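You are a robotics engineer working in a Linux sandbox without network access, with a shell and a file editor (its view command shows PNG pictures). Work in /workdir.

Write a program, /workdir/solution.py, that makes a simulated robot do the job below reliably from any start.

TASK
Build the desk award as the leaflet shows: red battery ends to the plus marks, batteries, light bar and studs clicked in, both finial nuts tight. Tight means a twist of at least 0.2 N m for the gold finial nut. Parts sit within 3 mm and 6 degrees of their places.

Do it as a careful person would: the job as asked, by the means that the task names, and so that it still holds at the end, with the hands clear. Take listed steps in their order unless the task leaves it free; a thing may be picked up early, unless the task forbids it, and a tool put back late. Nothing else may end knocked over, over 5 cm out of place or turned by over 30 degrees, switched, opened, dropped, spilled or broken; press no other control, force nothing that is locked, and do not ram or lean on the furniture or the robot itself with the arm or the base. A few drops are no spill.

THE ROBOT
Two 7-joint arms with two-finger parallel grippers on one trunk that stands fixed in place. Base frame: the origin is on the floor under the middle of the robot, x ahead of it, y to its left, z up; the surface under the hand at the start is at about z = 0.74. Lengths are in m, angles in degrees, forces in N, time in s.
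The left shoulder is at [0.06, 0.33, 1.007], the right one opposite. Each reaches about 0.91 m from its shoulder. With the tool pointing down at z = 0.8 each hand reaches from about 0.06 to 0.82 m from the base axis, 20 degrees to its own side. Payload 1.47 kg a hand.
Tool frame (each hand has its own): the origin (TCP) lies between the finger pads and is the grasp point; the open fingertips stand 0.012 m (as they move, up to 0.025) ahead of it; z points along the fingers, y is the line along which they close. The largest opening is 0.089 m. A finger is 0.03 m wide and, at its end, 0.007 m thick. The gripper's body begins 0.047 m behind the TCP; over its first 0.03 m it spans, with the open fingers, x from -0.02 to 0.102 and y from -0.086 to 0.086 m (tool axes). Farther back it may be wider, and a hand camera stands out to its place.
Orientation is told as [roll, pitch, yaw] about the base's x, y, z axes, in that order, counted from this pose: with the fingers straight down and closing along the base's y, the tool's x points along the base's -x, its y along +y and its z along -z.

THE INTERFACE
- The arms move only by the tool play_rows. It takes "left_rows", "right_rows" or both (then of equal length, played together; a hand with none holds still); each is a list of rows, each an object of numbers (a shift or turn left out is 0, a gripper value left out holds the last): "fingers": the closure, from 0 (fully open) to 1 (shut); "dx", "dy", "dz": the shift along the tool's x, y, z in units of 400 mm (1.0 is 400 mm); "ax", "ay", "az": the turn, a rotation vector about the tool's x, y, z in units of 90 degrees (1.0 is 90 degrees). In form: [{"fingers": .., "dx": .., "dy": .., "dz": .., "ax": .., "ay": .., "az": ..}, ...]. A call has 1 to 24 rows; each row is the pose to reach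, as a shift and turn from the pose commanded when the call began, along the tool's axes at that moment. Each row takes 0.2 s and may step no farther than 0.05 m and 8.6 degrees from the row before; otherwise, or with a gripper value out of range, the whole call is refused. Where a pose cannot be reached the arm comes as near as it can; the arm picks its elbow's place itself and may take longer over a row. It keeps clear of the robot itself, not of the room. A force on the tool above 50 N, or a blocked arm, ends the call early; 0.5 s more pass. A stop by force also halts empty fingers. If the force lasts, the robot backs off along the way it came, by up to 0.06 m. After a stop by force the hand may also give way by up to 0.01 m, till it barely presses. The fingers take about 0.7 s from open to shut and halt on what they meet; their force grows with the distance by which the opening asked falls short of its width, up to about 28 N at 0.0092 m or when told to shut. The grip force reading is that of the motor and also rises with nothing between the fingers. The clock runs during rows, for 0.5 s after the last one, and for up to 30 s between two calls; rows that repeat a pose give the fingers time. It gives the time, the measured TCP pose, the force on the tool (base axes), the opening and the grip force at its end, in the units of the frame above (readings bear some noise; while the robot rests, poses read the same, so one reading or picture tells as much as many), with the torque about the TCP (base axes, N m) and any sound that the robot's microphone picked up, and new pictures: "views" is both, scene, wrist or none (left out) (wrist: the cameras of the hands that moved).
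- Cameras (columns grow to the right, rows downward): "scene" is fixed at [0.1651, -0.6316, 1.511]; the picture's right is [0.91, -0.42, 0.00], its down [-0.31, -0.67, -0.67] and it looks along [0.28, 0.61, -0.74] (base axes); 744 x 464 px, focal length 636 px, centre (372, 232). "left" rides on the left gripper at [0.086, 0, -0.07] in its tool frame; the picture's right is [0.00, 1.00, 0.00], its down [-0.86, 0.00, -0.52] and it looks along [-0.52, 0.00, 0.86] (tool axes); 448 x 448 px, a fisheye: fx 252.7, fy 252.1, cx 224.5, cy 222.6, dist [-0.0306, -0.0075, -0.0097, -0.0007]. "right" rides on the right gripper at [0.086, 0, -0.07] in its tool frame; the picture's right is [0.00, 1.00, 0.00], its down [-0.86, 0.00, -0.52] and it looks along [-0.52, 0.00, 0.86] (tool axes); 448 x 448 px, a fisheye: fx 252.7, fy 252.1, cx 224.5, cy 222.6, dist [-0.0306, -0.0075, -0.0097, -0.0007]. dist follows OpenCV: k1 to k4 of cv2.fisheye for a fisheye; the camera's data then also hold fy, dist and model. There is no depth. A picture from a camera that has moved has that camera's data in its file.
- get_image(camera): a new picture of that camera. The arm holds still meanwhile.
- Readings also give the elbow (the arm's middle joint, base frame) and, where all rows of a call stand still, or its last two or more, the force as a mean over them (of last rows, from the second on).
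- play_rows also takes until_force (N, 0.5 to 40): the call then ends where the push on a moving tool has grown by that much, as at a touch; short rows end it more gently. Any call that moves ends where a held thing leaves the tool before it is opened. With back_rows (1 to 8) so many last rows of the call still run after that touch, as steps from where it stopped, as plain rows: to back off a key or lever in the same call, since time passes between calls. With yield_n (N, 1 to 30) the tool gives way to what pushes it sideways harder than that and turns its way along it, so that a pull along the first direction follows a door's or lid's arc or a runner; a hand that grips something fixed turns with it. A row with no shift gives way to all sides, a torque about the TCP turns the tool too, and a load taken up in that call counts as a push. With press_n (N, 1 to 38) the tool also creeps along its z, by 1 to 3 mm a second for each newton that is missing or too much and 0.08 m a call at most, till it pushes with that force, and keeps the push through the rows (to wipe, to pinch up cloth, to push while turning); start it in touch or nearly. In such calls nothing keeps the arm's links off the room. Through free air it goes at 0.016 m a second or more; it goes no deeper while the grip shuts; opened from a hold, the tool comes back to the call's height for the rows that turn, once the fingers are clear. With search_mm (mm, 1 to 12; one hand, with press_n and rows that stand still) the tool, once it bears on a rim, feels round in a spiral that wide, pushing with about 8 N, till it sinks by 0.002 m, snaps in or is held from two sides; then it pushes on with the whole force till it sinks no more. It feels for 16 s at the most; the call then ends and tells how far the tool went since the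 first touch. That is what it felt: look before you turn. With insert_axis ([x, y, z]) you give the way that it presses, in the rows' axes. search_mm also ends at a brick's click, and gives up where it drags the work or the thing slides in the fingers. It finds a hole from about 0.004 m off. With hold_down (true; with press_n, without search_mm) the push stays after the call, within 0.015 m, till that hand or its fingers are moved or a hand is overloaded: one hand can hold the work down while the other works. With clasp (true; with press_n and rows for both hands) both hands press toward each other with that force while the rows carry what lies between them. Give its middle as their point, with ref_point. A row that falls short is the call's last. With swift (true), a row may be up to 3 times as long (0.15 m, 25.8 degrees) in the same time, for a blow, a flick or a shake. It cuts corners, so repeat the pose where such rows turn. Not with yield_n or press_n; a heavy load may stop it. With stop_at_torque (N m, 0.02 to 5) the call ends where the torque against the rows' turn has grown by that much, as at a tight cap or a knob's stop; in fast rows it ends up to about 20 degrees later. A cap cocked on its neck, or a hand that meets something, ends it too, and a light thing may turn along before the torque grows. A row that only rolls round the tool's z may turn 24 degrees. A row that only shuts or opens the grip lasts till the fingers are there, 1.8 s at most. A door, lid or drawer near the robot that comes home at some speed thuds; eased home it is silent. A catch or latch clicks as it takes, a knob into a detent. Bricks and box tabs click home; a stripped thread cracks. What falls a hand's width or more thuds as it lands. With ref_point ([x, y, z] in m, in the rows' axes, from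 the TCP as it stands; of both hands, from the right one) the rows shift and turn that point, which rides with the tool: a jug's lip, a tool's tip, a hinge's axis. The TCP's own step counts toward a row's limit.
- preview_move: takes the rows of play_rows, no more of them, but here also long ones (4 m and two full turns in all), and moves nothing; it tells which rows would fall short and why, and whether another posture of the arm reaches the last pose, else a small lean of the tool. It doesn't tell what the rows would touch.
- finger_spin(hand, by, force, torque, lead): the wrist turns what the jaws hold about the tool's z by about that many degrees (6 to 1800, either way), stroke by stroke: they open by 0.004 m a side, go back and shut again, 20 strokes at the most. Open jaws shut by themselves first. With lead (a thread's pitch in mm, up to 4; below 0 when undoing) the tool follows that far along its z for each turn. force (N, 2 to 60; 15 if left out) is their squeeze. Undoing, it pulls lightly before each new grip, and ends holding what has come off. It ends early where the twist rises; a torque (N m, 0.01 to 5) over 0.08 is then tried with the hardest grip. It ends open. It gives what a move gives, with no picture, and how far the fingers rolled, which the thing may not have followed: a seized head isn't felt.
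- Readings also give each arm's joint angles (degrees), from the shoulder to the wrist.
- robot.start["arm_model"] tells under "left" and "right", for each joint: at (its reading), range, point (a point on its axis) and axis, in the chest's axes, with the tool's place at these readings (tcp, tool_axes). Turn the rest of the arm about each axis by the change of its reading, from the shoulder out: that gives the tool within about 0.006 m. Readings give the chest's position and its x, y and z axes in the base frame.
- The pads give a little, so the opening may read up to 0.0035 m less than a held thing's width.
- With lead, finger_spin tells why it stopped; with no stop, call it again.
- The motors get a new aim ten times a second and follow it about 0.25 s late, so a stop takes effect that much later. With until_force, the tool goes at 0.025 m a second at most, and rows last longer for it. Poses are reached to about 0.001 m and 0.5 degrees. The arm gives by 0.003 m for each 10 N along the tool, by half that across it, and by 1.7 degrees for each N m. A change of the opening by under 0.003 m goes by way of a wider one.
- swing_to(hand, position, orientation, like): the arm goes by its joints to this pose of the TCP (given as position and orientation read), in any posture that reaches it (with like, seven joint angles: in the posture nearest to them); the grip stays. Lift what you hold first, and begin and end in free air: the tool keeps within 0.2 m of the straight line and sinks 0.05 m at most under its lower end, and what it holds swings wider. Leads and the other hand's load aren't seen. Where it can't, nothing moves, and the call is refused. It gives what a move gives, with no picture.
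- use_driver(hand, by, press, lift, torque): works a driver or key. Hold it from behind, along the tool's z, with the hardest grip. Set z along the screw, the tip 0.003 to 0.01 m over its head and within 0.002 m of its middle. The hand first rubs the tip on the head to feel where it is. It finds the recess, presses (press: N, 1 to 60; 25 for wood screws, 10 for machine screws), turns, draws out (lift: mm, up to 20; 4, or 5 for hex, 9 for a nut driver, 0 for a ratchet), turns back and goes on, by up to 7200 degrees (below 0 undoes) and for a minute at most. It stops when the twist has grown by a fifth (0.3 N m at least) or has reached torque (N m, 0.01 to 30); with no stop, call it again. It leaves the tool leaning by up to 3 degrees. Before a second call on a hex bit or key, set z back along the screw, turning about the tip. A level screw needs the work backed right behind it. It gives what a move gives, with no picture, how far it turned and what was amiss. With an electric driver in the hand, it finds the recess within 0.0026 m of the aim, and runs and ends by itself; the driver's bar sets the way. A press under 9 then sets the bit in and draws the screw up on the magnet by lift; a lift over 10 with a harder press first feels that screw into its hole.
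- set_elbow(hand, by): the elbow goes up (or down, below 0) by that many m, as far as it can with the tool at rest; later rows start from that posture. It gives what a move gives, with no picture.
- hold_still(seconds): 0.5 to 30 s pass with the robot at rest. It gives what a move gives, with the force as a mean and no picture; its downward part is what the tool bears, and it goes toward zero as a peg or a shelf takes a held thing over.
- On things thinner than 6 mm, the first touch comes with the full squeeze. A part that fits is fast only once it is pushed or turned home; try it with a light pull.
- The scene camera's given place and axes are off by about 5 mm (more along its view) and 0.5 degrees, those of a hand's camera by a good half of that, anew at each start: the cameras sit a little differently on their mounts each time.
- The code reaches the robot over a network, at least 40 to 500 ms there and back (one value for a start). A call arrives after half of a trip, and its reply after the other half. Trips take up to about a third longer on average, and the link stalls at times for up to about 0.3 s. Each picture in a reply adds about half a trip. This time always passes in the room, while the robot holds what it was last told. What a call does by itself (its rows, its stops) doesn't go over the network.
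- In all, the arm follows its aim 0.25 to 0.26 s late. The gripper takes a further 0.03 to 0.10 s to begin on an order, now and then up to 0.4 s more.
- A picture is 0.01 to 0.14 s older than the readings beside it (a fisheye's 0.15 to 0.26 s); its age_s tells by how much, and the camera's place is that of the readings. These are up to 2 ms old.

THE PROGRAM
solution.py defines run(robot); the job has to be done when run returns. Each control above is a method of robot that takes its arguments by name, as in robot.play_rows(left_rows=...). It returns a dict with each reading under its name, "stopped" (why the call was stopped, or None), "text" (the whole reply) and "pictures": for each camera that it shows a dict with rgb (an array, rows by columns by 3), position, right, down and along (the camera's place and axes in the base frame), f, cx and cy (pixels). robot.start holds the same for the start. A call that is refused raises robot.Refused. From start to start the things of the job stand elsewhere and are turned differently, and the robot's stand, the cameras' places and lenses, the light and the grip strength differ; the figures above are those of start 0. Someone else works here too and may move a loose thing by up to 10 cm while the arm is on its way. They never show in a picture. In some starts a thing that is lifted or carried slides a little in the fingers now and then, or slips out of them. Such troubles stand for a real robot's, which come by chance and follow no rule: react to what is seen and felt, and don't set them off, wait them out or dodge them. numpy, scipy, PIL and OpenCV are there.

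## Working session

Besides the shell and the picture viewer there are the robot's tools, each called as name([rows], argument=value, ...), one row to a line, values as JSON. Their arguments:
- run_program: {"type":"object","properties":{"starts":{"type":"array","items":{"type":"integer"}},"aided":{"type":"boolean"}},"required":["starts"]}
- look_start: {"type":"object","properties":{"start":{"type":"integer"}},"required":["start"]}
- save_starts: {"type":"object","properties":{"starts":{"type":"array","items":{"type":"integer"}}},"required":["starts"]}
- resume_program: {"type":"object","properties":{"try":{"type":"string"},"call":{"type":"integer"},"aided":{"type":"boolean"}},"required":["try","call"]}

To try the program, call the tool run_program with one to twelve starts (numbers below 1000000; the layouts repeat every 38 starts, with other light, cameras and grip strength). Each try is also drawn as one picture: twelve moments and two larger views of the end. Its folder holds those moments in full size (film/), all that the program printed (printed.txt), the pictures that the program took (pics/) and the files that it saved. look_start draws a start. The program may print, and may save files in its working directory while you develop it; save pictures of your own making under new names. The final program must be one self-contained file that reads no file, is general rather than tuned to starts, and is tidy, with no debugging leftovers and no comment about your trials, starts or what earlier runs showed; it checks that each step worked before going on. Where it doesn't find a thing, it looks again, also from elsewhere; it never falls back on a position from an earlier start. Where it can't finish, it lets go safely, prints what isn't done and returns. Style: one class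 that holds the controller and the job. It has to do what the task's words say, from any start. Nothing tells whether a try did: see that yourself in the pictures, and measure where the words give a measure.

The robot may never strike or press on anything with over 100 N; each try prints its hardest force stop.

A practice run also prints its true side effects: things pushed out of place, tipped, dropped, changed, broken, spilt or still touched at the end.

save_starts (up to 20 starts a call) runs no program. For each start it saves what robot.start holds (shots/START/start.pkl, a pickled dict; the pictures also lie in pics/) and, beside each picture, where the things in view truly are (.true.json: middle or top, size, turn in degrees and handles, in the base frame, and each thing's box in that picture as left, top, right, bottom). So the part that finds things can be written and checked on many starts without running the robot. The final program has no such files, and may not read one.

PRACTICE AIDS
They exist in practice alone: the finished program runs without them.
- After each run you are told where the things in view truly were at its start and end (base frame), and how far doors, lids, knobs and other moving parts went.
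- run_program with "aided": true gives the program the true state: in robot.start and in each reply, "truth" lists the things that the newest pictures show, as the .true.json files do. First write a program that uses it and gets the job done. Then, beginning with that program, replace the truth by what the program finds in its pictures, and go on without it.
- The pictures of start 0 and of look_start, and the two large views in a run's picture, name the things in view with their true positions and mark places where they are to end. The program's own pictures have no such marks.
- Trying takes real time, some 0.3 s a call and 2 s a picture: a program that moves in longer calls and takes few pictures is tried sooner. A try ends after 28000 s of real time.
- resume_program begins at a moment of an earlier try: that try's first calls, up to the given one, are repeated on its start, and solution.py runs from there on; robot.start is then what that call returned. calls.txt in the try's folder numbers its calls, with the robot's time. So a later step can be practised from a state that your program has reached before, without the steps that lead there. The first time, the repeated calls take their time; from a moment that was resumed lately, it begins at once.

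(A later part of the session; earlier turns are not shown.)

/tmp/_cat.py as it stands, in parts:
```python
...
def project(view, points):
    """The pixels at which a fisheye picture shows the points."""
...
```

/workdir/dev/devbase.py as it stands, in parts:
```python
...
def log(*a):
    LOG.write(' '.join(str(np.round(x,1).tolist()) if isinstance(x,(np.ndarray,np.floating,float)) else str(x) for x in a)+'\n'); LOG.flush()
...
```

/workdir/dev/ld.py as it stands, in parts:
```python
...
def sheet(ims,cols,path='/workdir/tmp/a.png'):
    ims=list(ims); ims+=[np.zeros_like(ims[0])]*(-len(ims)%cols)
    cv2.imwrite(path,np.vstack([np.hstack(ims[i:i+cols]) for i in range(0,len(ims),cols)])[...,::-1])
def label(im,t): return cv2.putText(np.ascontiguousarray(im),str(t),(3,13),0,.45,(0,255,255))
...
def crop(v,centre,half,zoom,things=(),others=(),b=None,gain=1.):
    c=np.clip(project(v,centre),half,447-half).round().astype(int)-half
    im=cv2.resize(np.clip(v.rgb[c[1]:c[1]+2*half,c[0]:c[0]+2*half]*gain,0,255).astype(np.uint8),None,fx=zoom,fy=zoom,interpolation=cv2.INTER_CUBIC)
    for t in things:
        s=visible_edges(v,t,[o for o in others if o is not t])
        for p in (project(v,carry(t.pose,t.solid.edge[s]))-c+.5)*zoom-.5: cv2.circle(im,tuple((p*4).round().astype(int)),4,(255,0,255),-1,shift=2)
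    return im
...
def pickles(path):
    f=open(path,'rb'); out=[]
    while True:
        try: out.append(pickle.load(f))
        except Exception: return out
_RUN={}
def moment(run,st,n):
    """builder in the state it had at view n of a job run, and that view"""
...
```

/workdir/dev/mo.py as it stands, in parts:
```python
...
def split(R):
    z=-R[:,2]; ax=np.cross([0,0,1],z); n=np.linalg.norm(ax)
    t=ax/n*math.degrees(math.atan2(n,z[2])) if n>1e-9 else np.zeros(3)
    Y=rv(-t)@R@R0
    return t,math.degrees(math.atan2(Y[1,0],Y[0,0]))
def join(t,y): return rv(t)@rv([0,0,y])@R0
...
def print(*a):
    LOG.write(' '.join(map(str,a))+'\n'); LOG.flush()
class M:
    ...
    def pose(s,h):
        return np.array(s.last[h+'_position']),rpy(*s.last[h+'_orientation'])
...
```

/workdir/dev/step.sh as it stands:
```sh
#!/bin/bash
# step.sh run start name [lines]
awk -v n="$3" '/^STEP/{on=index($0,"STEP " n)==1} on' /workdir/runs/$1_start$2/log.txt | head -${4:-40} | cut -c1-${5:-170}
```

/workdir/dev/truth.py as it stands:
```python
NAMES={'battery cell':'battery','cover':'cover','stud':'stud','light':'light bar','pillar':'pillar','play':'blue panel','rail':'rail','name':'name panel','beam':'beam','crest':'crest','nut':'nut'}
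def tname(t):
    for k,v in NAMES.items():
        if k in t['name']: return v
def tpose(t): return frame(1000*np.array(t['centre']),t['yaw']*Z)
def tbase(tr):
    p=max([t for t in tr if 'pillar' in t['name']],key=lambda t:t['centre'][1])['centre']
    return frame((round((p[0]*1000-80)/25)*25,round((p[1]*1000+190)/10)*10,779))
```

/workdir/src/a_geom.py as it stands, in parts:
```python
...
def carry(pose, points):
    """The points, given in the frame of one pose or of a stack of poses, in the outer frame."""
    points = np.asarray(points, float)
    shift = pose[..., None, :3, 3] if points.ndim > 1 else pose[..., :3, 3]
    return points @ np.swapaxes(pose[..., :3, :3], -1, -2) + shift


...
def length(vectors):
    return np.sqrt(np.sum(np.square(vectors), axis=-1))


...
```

```bash
cd /workdir; cat > dev/ins.py <<'E'
import glob,re,sys,collections
out=collections.defaultdict(list)
for r in sys.argv[1].split(','):
  for d in sorted(glob.glob('/workdir/runs/%s_start*'%r)):
    st=d.split('start')[-1]
    for blk in open(d+'/log.txt').read().split('STEP ')[1:]:
        name=re.match(r'[a-z ]+',blk).group().strip(); seq=[]; on=False
        for l in blk.split('\n'):
            if l.startswith('  plan'): on=' fit ' in l
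            m=re.match(r'  (sink|press)[^\[]*\[([^\]]*)\]',l)
            if m and on and (m.group(1)=='sink' or 'search' in l): seq.append(('s' if m.group(1)=='sink' else 'P',m.group(2)))
        out[name].append((st,seq))
for name,L in out.items():
    bad=[(st,s) for st,s in L if any(k=='P' for k,_ in s)]
    print(name,len([1 for _,s in L if s]),'searched',len(bad))
    for st,s in bad[:int(sys.argv[2])]: print('    ',st,' '.join(k+'['+v+']' for k,v in s[:2]+s[2:][-1:]),len(s))
E
python dev/ins.py 013,014,015,016 9; python - <<'E'
exec(open('/workdir/dev/ld.py').read())
V=pickles('/workdir/runs/016_start117/views.pkl'); last=None
for v in V:
    for t in v['truth'] or []:
        if 'cover' in t['name']:
            k=(t['centre'],t['yaw'],t['tilt'])
            if k!=last: print(v['number'],v['tag'],v['call'],k)
            last=k
E
dev/step.sh 016 117 stud 30
```

```text
battery 77 searched 17
     77 s[0.4,0.8,9.4] P[0.2,-1.6,-0.9] s[0.2,-1.5,-0.9] 3
     77 s[1.4,-1.9,11.4] P[-1.0,-0.2,0.6] s[-0.9,-0.2,0.6] 3
     78 s[0.5,-0.9,11.3] P[1.2,1.4,-0.5] s[1.2,1.4,-0.5] 3
     78 s[-0.5,-0.5,11.2] P[1.2,1.7,0.3] s[1.2,1.7,0.3] 3
     79 s[-0.7,-0.8,11.1] P[-0.7,0.7,0.8] s[-0.7,0.6,0.9] 3
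     82 s[0.4,0.2,11.6] P[-0.8,1.5,3.9] s[-0.4,1.5,2.3] 5
     83 s[0.5,0.3,11.8] P[1.5,-0.7,1.0] s[1.5,-0.7,1.0] 3
     86 s[-1.2,0.6,11.6] P[1.0,-1.2,0.1] s[1.0,-1.1,0.1] 3
     86 s[0.3,0.3,12.4] P[0.6,-1.4,0.3] s[0.6,-1.4,0.3] 3
cover 25 searched 14
     31 s[-0.4,-0.5,3.1] P[-1.2,1.0,-2.3] s[-1.2,1.0,-2.3] 3
     76 s[1.0,-0.1,4.0] P[0.2,-0.6,-1.4] s[0.1,-0.9,-1.4] 3
     77 s[0.0,-0.1,3.9] P[-1.0,0.8,-2.0] s[-0.9,0.7,-2.1] 3
     78 s[-0.1,0.9,3.4] P[1.9,1.0,-0.8] s[1.9,1.1,-0.8] 3
     79 s[0.3,1.5,3.6] P[-1.8,1.9,-2.5] s[-1.8,1.7,-2.5] 3
     83 s[0.4,0.4,2.6] P[0.1,-0.2,-3.4] s[0.3,-0.4,-3.4] 3
     85 s[-0.4,0.1,3.2] P[-1.4,0.7,-2.1] s[-1.4,0.5,-2.1] 3
     117 s[-0.2,-0.2,3.6] P[-1.1,-0.2,-3.4] s[-1.1,-0.2,-3.4] 3
     119 s[0.3,-0.2,2.0] P[0.3,1.5,-1.4] s[0.4,1.6,-1.4] 3
stud 73 searched 10
     31 s[0.1,0.8,5.3] P[-0.2,-1.1,-1.6] s[-0.3,-1.0,-1.7] 3
     31 s[0.3,-0.1,6.1] P[-1.9,-0.9,0.0] s[-2.0,-0.9,0.0] 3
     78 s[1.6,1.4,6.4] P[-1.2,-0.8,0.4] s[-1.2,-0.8,0.4] 3
     78 s[0.6,0.3,6.4] P[-1.4,-1.8,0.5] s[-1.3,-1.4,0.5] 3
     86 s[1.2,-0.1,6.6] P[-0.1,-1.9,0.5] s[-0.0,-1.6,0.5] 3
     87 s[-0.3,-0.5,5.7] P[-3.1,0.9,-0.1] s[-0.5,0.5,1.5] 4
     87 s[-0.0,-0.9,10.7] P[-3.7,-0.0,1.0] s[-3.6,0.0,1.0] 3
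     121 s[0.7,0.6,9.6] P[-5.2,2.9,3.5] s[-5.2,2.9,3.5] 3
     121 s[-0.1,0.6,10.8] P[-4.9,2.0,4.1] s[2.3,-0.3,13.1] 6
light bar 14 searched 1
     133 s[0.4,0.5,8.5] P[-1.5,1.0,1.2] s[-1.5,0.8,1.4] 3
pillar 28 searched 9
     31 s[-0.4,-0.4,4.1] P[-0.4,-1.4,0.1] s[-0.3,-1.4,0.1] 3
     82 s[0.8,-0.9,141.9] P[-0.2,-0.2,60.8] s[-0.6,-0.0,0.0] 3
     82 s[-0.2,-0.4,49.8] P[0.5,-0.1,0.1] s[0.6,0.0,0.1] 3
     117 s[-1.0,-0.6,71.7] P[-1.1,-0.6,-1.6] s[-1.3,-0.3,-1.7] 3
     117 s[0.2,0.0,141.6] P[-0.4,-0.4,62.0] s[-1.6,-1.6,-1.0] 5
     125 s[-0.4,0.7,4.4] P[-2.8,-1.1,-0.1] s[-2.8,-0.9,-0.1] 3
     125 s[0.6,-0.5,123.2] P[0.3,-0.2,43.0] s[0.7,-0.0,0.6] 3
     142 s[-0.8,-1.3,3.3] P[-0.7,-1.8,-0.9] s[-0.3,-1.6,-0.9] 3
     144 s[0.2,0.1,4.5] P[0.3,-0.8,-0.1] s[0.4,-0.7,-0.1] 3
blue panel 14 searched 5
     125 s[-0.4,1.0,0.2] P[-0.9,0.5,-0.7] s[-1.0,1.0,-0.6] 3
     126 s[0.0,-0.5,101.9] P[-0.3,-0.0,22.7] s[-0.2,-0.1,0.8] 3
     133 s[0.8,-0.8,103.2] P[-1.0,0.3,23.5] s[-0.7,-0.5,0.3] 3
     136 s[-0.6,-0.0,101.4] P[0.1,0.0,22.2] s[-0.1,-0.1,1.2] 3
     137 s[-0.2,-0.8,104.2] P[0.8,5.6,90.0] s[-12.2,3.0,24.8] 14
rail 13 searched 3
     31 s[-0.2,-0.5,30.4] P[0.6,-2.9,-1.8] s[0.6,-2.8,-1.8] 3
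     119 s[0.2,-0.9,1.1] P[1.7,-1.1,-0.3] s[1.6,-1.2,-0.3] 3
     142 s[-0.5,-0.4,6.6] P[0.3,-1.6,-3.1] s[0.8,-1.7,-3.1] 3
name panel 12 searched 2
     82 s[0.4,-0.8,21.3] P[0.3,-0.8,15.4] s[1.3,0.1,3.5] 7
     125 s[0.2,0.1,18.0] P[-2.0,0.9,-0.5] s[-1.9,0.9,-0.5] 3
beam 11 searched 7
     78 s[1.7,0.6,3.9] P[2.1,0.3,-0.3] s[2.1,0.3,-0.3] 3
     117 s[0.9,-0.9,3.6] P[1.2,0.7,0.3] s[1.1,0.7,0.2] 3
     119 s[1.1,0.5,2.7] P[0.8,1.3,-0.1] s[0.5,1.2,-0.1] 3
     125 s[-0.0,-0.2,4.5] P[-1.2,0.4,0.6] s[-1.2,0.2,0.6] 3
     133 s[0.3,-1.0,5.4] P[0.9,0.2,1.4] s[0.5,0.1,1.3] 3
     142 s[0.0,0.0,2.5] P[-1.5,1.0,0.2] s[-1.3,0.8,0.2] 3
     151 s[1.3,-0.6,3.1] P[-1.3,-0.1,0.4] s[-1.2,-0.3,0.3] 3
crest 10 searched 1
     78 s[0.9,1.1,9.7] P[2.2,-2.6,0.1] s[2.1,-2.6,0.1] 3
nut 19 searched 5
     119 s[1.5,-0.3,9.5] P[-0.2,0.2,5.5] s[-0.2,0.2,5.5] 3
     124 s[0.4,1.1,9.4] P[-0.4,-0.4,6.1] s[-0.4,-0.4,6.1] 3
     133 s[-0.5,0.2,7.6] P[-0.1,0.5,4.7] s[-0.2,0.5,4.7] 3
     142 s[0.4,0.2,9.3] P[-0.3,-1.1,4.5] s[-0.3,-1.1,4.5] 3
     151 s[0.6,-0.4,9.6] P[0.2,1.0,6.0] s[0.1,0.9,6.0] 3
0 survey 6 ([0.27, 0.38, 0.76], -90.0, 0)
43 over 132 ([0.282, 0.371, 0.76], -99.0, 0)
49 hover 148 ([0.4, 0.131, 0.807], 90.0, 0)
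50 in 157 ([0.398, 0.13, 0.785], 90.0, 0)
56 in 180 ([0.399, 0.13, 0.785], 90.0, 0)
70 in 224 ([0.4, 0.13, 0.788], 89.0, 1)
83 in 270 ([0.4, 0.129, 0.788], 89.0, 1)
89 in 297 ([0.401, 0.129, 0.788], 89.0, 1)
125 in 432 ([0.401, 0.13, 0.788], 89.0, 1)
131 in 469 ([0.401, 0.129, 0.788], 89.0, 1)
STEP stud 0 t422 c158 v52 cpu40
  re stud d[-0.0,0.8,-0.0] y-120 t0 s0.79 f0.88 err[-0.3,1.0,0.6] ty95,0 v54
  plan right fit 2.6 [224.0,-138.0,755.0] > [399.0,130.0,796.0] lean [0.0,0.0] head [42.0,72.0] grip [0.0,0.0,23.0] [42, 33]
  held w24.0 [0.1,0.0,0.1] t452 c172 v55
  gauge [0.1,0.1,0.1] err[0.6,-0.4,-0.1] ty126,0 v55
   >> 178  7 (right hand): the force on the tool changed by as much as was asked snap
  sink [-0.0,-0.4,0.1] F [0.0,-0.0,1.0] c178
  check [-1.0,0.3,0.3] [-0.0,-0.0,-0.0] f0.80 s0.78 TRUE[-0.0,-0.5,0.5] y126 t0 v58
STEP stud 50 t470 c181 v58 cpu42
  re stud d[0.3,1.0,-0.0] y-105 t0 s0.84 f0.94 err[-0.2,0.7,0.5] ty111,0 v60
  plan right fit 4.3 [270.0,-288.0,746.0] > [399.0,180.0,796.0] lean [0.0,0.0] head [29.0,45.0] grip [0.0,0.0,23.0] [42, 33]
  held w23.8 [-0.4,0.0,0.2] t490 c189 v61
  gauge [-0.2,-0.2,0.1] err[1.0,0.1,0.6] ty126,0 v61
   >> 195  7 (right hand): the force on the tool changed by as much as was asked snap
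  sink [-0.2,-0.3,0.3] F [0.0,-0.0,-0.0] c195
  check [-0.6,0.7,0.4] [0.0,-0.0,-0.0] f0.80 s0.89 TRUE[-0.0,-0.5,0.5] y126 t0 v64
STEP stud -50 t510 c198 v64 cpu44
  re stud d[0.8,1.2,1.4] y-125 t30 s0.86 f0.71 err[0.5,1.0,0.6] ty149,33 v66
  re stud d[-0.2,-0.3,-1.2] y-129 t29 s0.43 f0.89 err[0.3,0.6,-0.6] ty149,33 v68
  plan left fit 3.8 [208.0,-45.0,750.0] > [399.0,80.0,796.0] lean [23.0,8.0] head [-162.0,-45.0] grip [2.0,-3.0,25.0] [42, 33]
  held w23.9 [-0.4,0.0,-0.4] t552 c214 v69
  gauge [0.3,0.3,-0.0] err[-0.7,0.1,-0.0] ty-90,2 v69
   >> 222 w 6 (left hand): the force on the tool changed by as much as was asked snap
  sink [0.5,-0.0,3.4] F [-1.0,0.0,-1.0] c222
  check [0.4,0.3,1.0] [0.0,-0.0,0.0] f0.84 s0.84 TRUE[-0.1,-0.5,1.5] y-90 t1 v72
```

```bash
cd /workdir; dev/step.sh 016 142 rail 14; dev/step.sh 016 142 "light" 24; grep -n "pop" runs/01[3-6]_start*/log.txt | cut -c1-200; grep -n "^35[3-6]\b" runs/016_start142/calls.txt | cut -c1-300; ls runs/016_start142
```

```text
STEP rail 0 t837 c338 v102 cpu56
  re rail d[0.1,-0.9,0.0] y-90 t0 s0.95 f0.60 err[0.7,0.8,0.6] ty89,0 v104
  plan left fit 1.4 [436.0,386.0,756.0] > [506.0,81.0,866.0] lean [0.0,0.0] head [89.0,-90.0] grip [-20.0,0.0,21.0] [34, 25]
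  held w15.9 [0.2,0.0,-0.0] t857 c347 v105
  gauge [-0.0,-0.0,-0.1] err[1.2,0.2,-0.7] ty-90,0 v105
  sink [-0.5,-0.4,6.6] F [-1.0,-2.0,1.0] c354
   >> 355  row 7 (left hand): it sank and bears again, or is held from two sides pop
  press 10 {'search_mm': 3} [0.3,-1.6,-3.1] F [1.0,-1.0,0.0] c355
  sink [0.8,-1.7,-3.1] F [1.0,-0.0,0.0] c356
  check [1.0,0.1,0.2] [1.0,0.0,-0.0] f0.50 s0.79 TRUE[0.7,-0.3,-0.5] y-90 t0 v108
STEP light bar 0 t566 c226 v71 cpu48
  re light bar d[-0.1,0.1,-0.5] y98 t89 s0.65 f0.84  v73
  plan left offer 6.1 [243.0,137.0,748.0] > [420.0,0.0,1000.0] lean [0.0,45.0] head [-81.0,0.0] grip [-38.0,21.0,0.0] [34, 25]
  held w16.3 [0.4,0.0,0.1] t593 c238 v74
  gauge [1.3,0.9,-1.5]  v74
  passed w14.8 [-0.5,0.0,-0.8] > [390.0,-308.0,748.0] grip [38.0,0.0,21.0] t626 c252 v76
  gauge [-0.3,-0.4,-0.1]  v76
  sink [0.8,0.3,0.5] F [1.0,1.0,0.0] c257
  re light bar d[-0.1,1.1,-0.4] y0 t0 s0.61 f0.83  v79
  plan right fit 2.4 [391.0,-307.0,748.0] > [506.0,81.0,781.0] lean [0.0,6.0] head [-0.0,90.0] grip [18.0,0.0,27.0] [33, 24]
  held w15.2 [-0.5,0.0,-0.8] t654 c267 v80
  gauge [0.5,1.2,-0.5]  v80
  sink [0.2,0.1,4.7] F [0.0,-1.0,1.0] c274
  check [-2.9,0.1,1.7] [-0.0,2.0,-0.0] f0.96 s0.99  v83
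   >> 280  6 (right hand): the force on the tool changed by as much as was asked snap
  check [-1.2,1.0,0.4] [-1.0,-1.0,-0.0] f0.98 s0.95  v84
runs/013_start31/log.txt:141:   >> 267  11 (left hand): the force on the tool changed by as much as was asked pop
runs/016_start142/log.txt:141:   >> 355  row 7 (left hand): it sank and bears again, or is held from two sides pop
353:353 870.7 s play_rows
354:354 873.9 s play_rows
355:355 877.7 s play_rows
356:356 879.0 s play_rows
calls.txt
film
film.png
log.txt
pics
printed.txt
solution.py
views.pkl
world.pkl
```

```bash
cd /workdir; cat > dev/vw.py <<'E'
exec(open('/workdir/dev/ld.py').read())
# vw.py run "[(st,n,name or None),...]" cols half zoom
ims=[]; run=int(sys.argv[1]); cols,half,zoom=(int(sys.argv[3]),int(sys.argv[4]),float(sys.argv[5])) if len(sys.argv)>3 else (4,223,.85)
for st,n,name in eval(sys.argv[2]):
    b,v=moment(run,st,n); W=list(_RUN.values())[0][1]
    b2,_=moment(run,st,min(n+1,len(W)-1)); things=[p for p in b2.loose+b2.placed if p.name==name]+[p for p in [moment(run,st,n)[0].held[v.hand]] if p and p.name==name]
    things.sort(key=lambda p:length(project(v,p.pose[:3,3])-v.centre))
    c=things[0].pose[:3,3] if things and half<200 else carry(v.pose,(0,0,100))
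    ims.append(label(crop(v,c,half,zoom,things[:1]),'%d v%d %s'%(st,n,v.tag)))
sheet(ims,cols)
E
grep -h "STEP name" runs/016_start142/log.txt; timeout 200 python dev/vw.py 16 "[(142,104,None),(142,105,None),(142,106,None),(142,107,None),(137,79,None),(137,80,None),(121,41,'cover'),(121,42,'cover')]"
```

```text
STEP name panel 0 t884 c359 v108 cpu57
```

View /workdir/tmp/a.png

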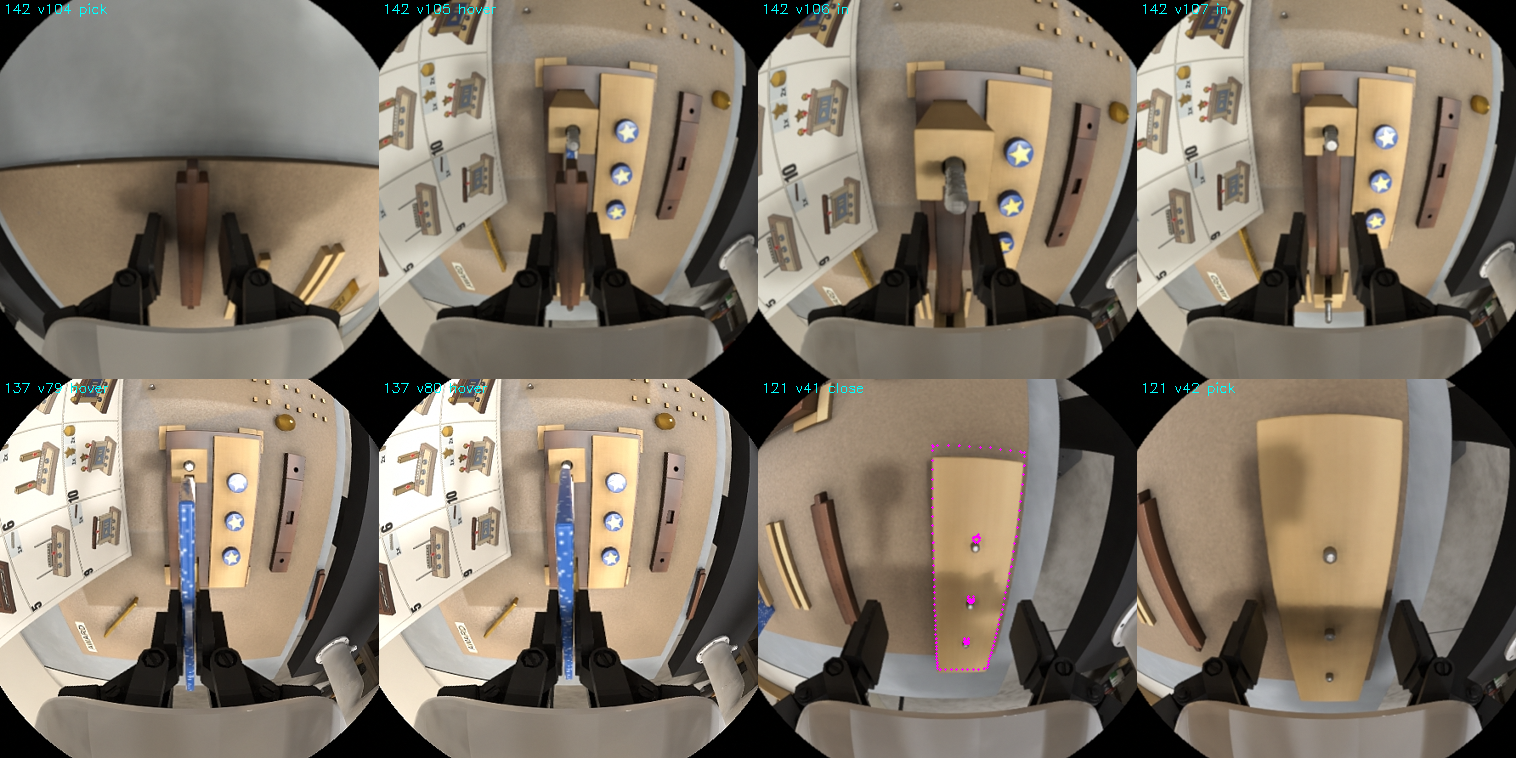

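```bash
cd /workdir; cat runs/01[3-6]_start*/log.txt | awk '/^STEP/{st=$2} /^   >>/{for(i=3;i<=NF;i++) if($i~/snap|pop|thud|click|crack|knock|clack/) n[st" "$i]++} END{for(k in n) print k,n[k]}' | sort; sed -n 125,146p runs/013_start31/log.txt | cut -c1-150; python - <<'E'
exec(open('/workdir/dev/ld.py').read())
V=pickles('/workdir/runs/016_start142/views.pkl'); seen={}
for v in V[84:]:
    for t in v['truth'] or []:
        if 'light' in t['name'] or 'play' in t['name'] or 'stud' in t['name']:
            k=(t['centre'],t['yaw'],t['tilt']); key=t['name'],round(t['centre'][1],2)
            if seen.get(key)!=k: print(v['number'],t['name'],k, [x for x in t if x not in('centre','yaw','tilt','name','box','size')])
            seen[key]=k
E
```

```text
battery snap 77
crest thud 1
light snap 14
name pop 1
name snap 1
rail pop 1
stud snap 73
  check [0.8,-0.1,0.0] [-0.0,0.0,0.0] f0.82 s0.51 TRUE[-0.7,-0.9,0.5] y-90 t0 v89
STEP rail 0 t551 c236 v89 cpu45
  re rail d[-0.5,-0.0,-0.0] y-99 t0 s0.94 f0.58 l0.97 err[0.3,1.3,0.6] ty-100,0 v91
  plan left fit 1.1 [334.0,346.0,756.0] > [457.0,31.0,866.0] lean [0.0,0.0] head [80.0,-90.0] grip [0.0,0.0,21.0] [34, 25]
  held w16.1 [-0.1,0.0,-0.5] t567 c243 v92
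  gauge firm[-0.0,-0.0,-0.0] 0.16 slip[-0.1,-0.6,-0.1] 0.21 col[-0.6,3.5,-4.1]  err[1.6,0.6,0.0] ty90,0 v92
  sink [-0.2,-0.5,30.4] F [-0.0,-0.0,-0.0] c250
   >> 251  row 7 (left hand): it sank and bears again, or is held from two sides
  press 10 {'search_mm': 3} [0.6,-2.9,-1.8] F [-1.0,0.0,1.0] c251
  sink [0.6,-2.8,-1.8] F [-0.0,1.0,1.0] c252
  check [1.6,-0.1,-0.7] [1.0,0.0,-0.0] f0.62 s0.22 TRUE[0.3,-0.9,0.5] y90 t0 v95
STEP name panel 0 t591 c255 v95 cpu46
  re name panel d[0.2,-0.4,0.1] y-77 t0 s0.60 f0.46 l0.65 err[0.0,3.3,0.5] ty-77,0 v97
  plan left fit 0.3 [557.0,342.0,759.0] > [457.0,31.0,883.0] lean [0.0,0.0] head [-77.0,-90.0] grip [0.0,0.0,20.0] [24, 15]
  held w6.2 [0.1,0.0,0.0] t604 c261 v98
  gauge firm[-0.0,-0.0,0.0] 0.20 slip[0.9,-0.9,2.0] 0.37 col[0.4,3.8,-7.7] SLID err[-3.0,-0.2,-0.0] ty-90,0 v98
   >> 267  11 (left hand): the force on the tool changed by as much as was asked pop
  sink [-0.0,-0.2,1.1] F [-1.0,0.0,0.0] c267
  check [0.6,-0.1,0.3] [1.0,0.0,-0.0] f0.66 s-0.88 TRUE[-0.7,-2.9,-0.5] y-90 t0 v101
  SETBACK the name panel does not sit in its place t620 c270 v101
  re name panel d[-0.2,1.8,-1.0] y-90 t1 s0.23 f0.87 l-0.77 err[1.0,4.7,-0.2] ty-90,0 v103
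  re name panel d[0.3,1.0,0.6] y-90 t3 s0.27 f0.75 l-0.66 err[1.3,5.7,0.4] ty-90,0 v105
84 blue play panel ([0.549, 0.33, 0.784], -90.0, 0) ['foot_top_z']
84 blue star stud ([0.449, 0.031, 0.797], -162.0, 0) ['foot_top_z']
84 blue star stud ([0.449, 0.081, 0.797], -163.0, 0) ['foot_top_z']
84 blue star stud ([0.449, 0.131, 0.797], 127.0, 0) ['foot_top_z']
88 blue star stud ([0.449, 0.03, 0.797], -162.0, 0) ['foot_top_z']
88 blue star stud ([0.45, 0.08, 0.797], -163.0, 0) ['foot_top_z']
88 blue star stud ([0.45, 0.13, 0.797], 127.0, 0) ['foot_top_z']
99 blue play panel ([0.505, 0.081, 0.943], -89.0, 0) ['foot_top_z']
100 blue play panel ([0.506, 0.08, 0.824], -90.0, 0) ['foot_top_z']
100 blue star stud ([0.45, 0.03, 0.797], -162.0, 0) ['foot_top_z']
118 blue star stud ([0.449, 0.03, 0.797], -162.0, 0) ['foot_top_z']
118 blue star stud ([0.449, 0.08, 0.797], -163.0, 0) ['foot_top_z']
118 blue star stud ([0.449, 0.13, 0.797], 127.0, 0) ['foot_top_z']
130 blue play panel ([0.506, 0.081, 0.824], -90.0, 0) ['foot_top_z']
130 blue star stud ([0.45, 0.031, 0.797], -162.0, 0) ['foot_top_z']
130 blue star stud ([0.45, 0.081, 0.797], -163.0, 0) ['foot_top_z']
130 blue star stud ([0.45, 0.131, 0.797], 127.0, 0) ['foot_top_z']
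```

```bash
cd /workdir; for f in runs/01[3-6]_start*/log.txt; do awk -v f=$f '/^STEP/{st=$2} /^   >>.*snap/{if(st=="name") print f}' $f; done; dev/step.sh 016 142 name 12; dev/step.sh 016 142 blue 10; for s in 117 119 124 125 126 133 136 137 144 151; do dev/step.sh 016 $s light 30 | grep -E "check|snap|sink" | tail -4 | cut -c1-44 | tr '\n' ' ' | tr -s ' '; echo; done
```

```text
runs/016_start142/log.txt
STEP name panel 0 t884 c359 v108 cpu57
  re name panel d[0.2,-0.3,0.1] y92 t0 s0.93 f0.70 err[0.8,1.2,0.6] ty93,0 v110
  plan left fit 1.4 [636.0,239.0,760.0] > [506.0,81.0,883.0] lean [0.0,0.0] head [93.0,-90.0] grip [0.0,0.0,20.0] [24, 15]
  held w6.0 [0.3,0.0,-0.6] t904 c367 v111
  gauge [-0.0,-0.0,0.0] err[0.7,-0.4,-1.0] ty-90,0 v111
   >> 372  10 (left hand): the force on the tool changed by as much as was asked snap
  sink [1.2,-1.4,0.7] F [-0.0,1.0,1.0] c372
  check [0.4,0.8,1.2] [1.0,1.0,0.0] f0.62 s0.97 TRUE[0.7,-0.3,-0.5] y-90 t0 v114
STEP blue panel 0 t791 c319 v96 cpu55
  re blue panel d[-0.1,0.0,0.1] y-89 t0 s0.80 f0.61 err[0.4,1.5,0.0] ty-90,0 v98
  plan left fit 0.4 [549.0,331.0,784.0] > [506.0,81.0,824.0] lean [0.0,0.0] head [-90.0,-90.0] grip [0.0,0.0,38.0] [26, 17]
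  held w7.6 [0.1,0.0,-0.8] t815 c328 v99
  gauge [-0.1,-0.1,-0.1] err[-0.9,-0.0,-0.4] ty-89,0 v99
  sink [-0.2,0.5,1.0] F [-3.0,-0.0,-0.0] c335
  check [-0.4,0.6,0.7] [1.0,0.0,0.0] f0.56 s0.53 TRUE[-0.3,-1.3,0.5] y-90 t0 v102
 sink [-1.5,0.3,1.2] F [0.0,0.0,2.0] c243 check [-0.8,0.7,1.4] [0.0,-0.0,0.0] f0.89 >> 252 w 6 (left hand): the force on the check [-0.4,0.5,0.3] [0.0,-0.0,0.0] f0.92 
 sink [-0.2,0.2,2.5] F [-0.0,-1.0,1.0] c216 check [0.3,-0.5,2.1] [0.0,-1.0,-0.0] f0.91 >> 222 6 (right hand): the force on the check [0.1,-0.9,0.2] [-0.0,-1.0,-0.0] f0.9 
 sink [-0.4,-0.1,4.2] F [0.0,0.0,2.0] c242 check [0.7,1.2,0.6] [0.0,-3.0,0.0] f0.85 s >> 250 w 5 (left hand): the force on the check [0.1,0.9,0.1] [0.0,-1.0,0.0] f0.91 s 
 sink [-0.1,0.4,4.7] F [0.0,0.0,2.0] c237 check [-0.1,0.2,0.9] [-1.0,-2.0,-1.0] f0.9 >> 248 6 (right hand): the force on the check [-0.2,0.4,-0.1] [-0.0,-1.0,-0.0] f0. 
 >> 257 w 7 (left hand): the force on the sink [-0.1,0.4,0.2] F [2.0,-1.0,0.0] c257 check [0.1,0.5,0.6] [0.0,-2.0,0.0] f0.93 s 
 sink [-1.5,0.8,1.4] F [-0.0,-0.0,2.0] c263 check [-0.8,0.5,1.0] [1.0,-0.0,-0.0] f0.91 >> 272 w 6 (left hand): the force on the check [-0.1,0.1,0.2] [-0.0,-0.0,-0.0] f0.9 
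 sink [0.0,0.6,1.6] F [-1.0,-0.0,1.0] c391 check [-0.2,1.0,1.1] [1.0,3.0,0.0] f0.81 s >> 397 w 6 (left hand): the force on the check [0.0,0.3,0.1] [0.0,-1.0,0.0] f0.81 s 
 >> 191 7 (right hand): the force on the sink [-0.2,-0.2,0.7] F [1.0,0.0,-0.0] c191 check [-0.0,-0.5,0.8] [-0.0,-2.0,0.0] f0.8 
 sink [-0.4,0.2,1.4] F [-1.0,0.0,1.0] c215 check [-0.3,0.3,1.6] [-1.0,2.0,-0.0] f0.93 >> 223 6 (right hand): the force on the check [-0.4,0.2,0.3] [-0.0,-1.0,0.0] f0.95 
 sink [0.4,-0.2,5.1] F [-0.0,0.0,2.0] c251 check [-0.7,0.6,0.8] [1.0,-0.0,0.0] f0.85 >> 258 w 5 (left hand): the force on the check [-0.1,-0.0,-0.3] [0.0,-1.0,1.0] f0.8 
```

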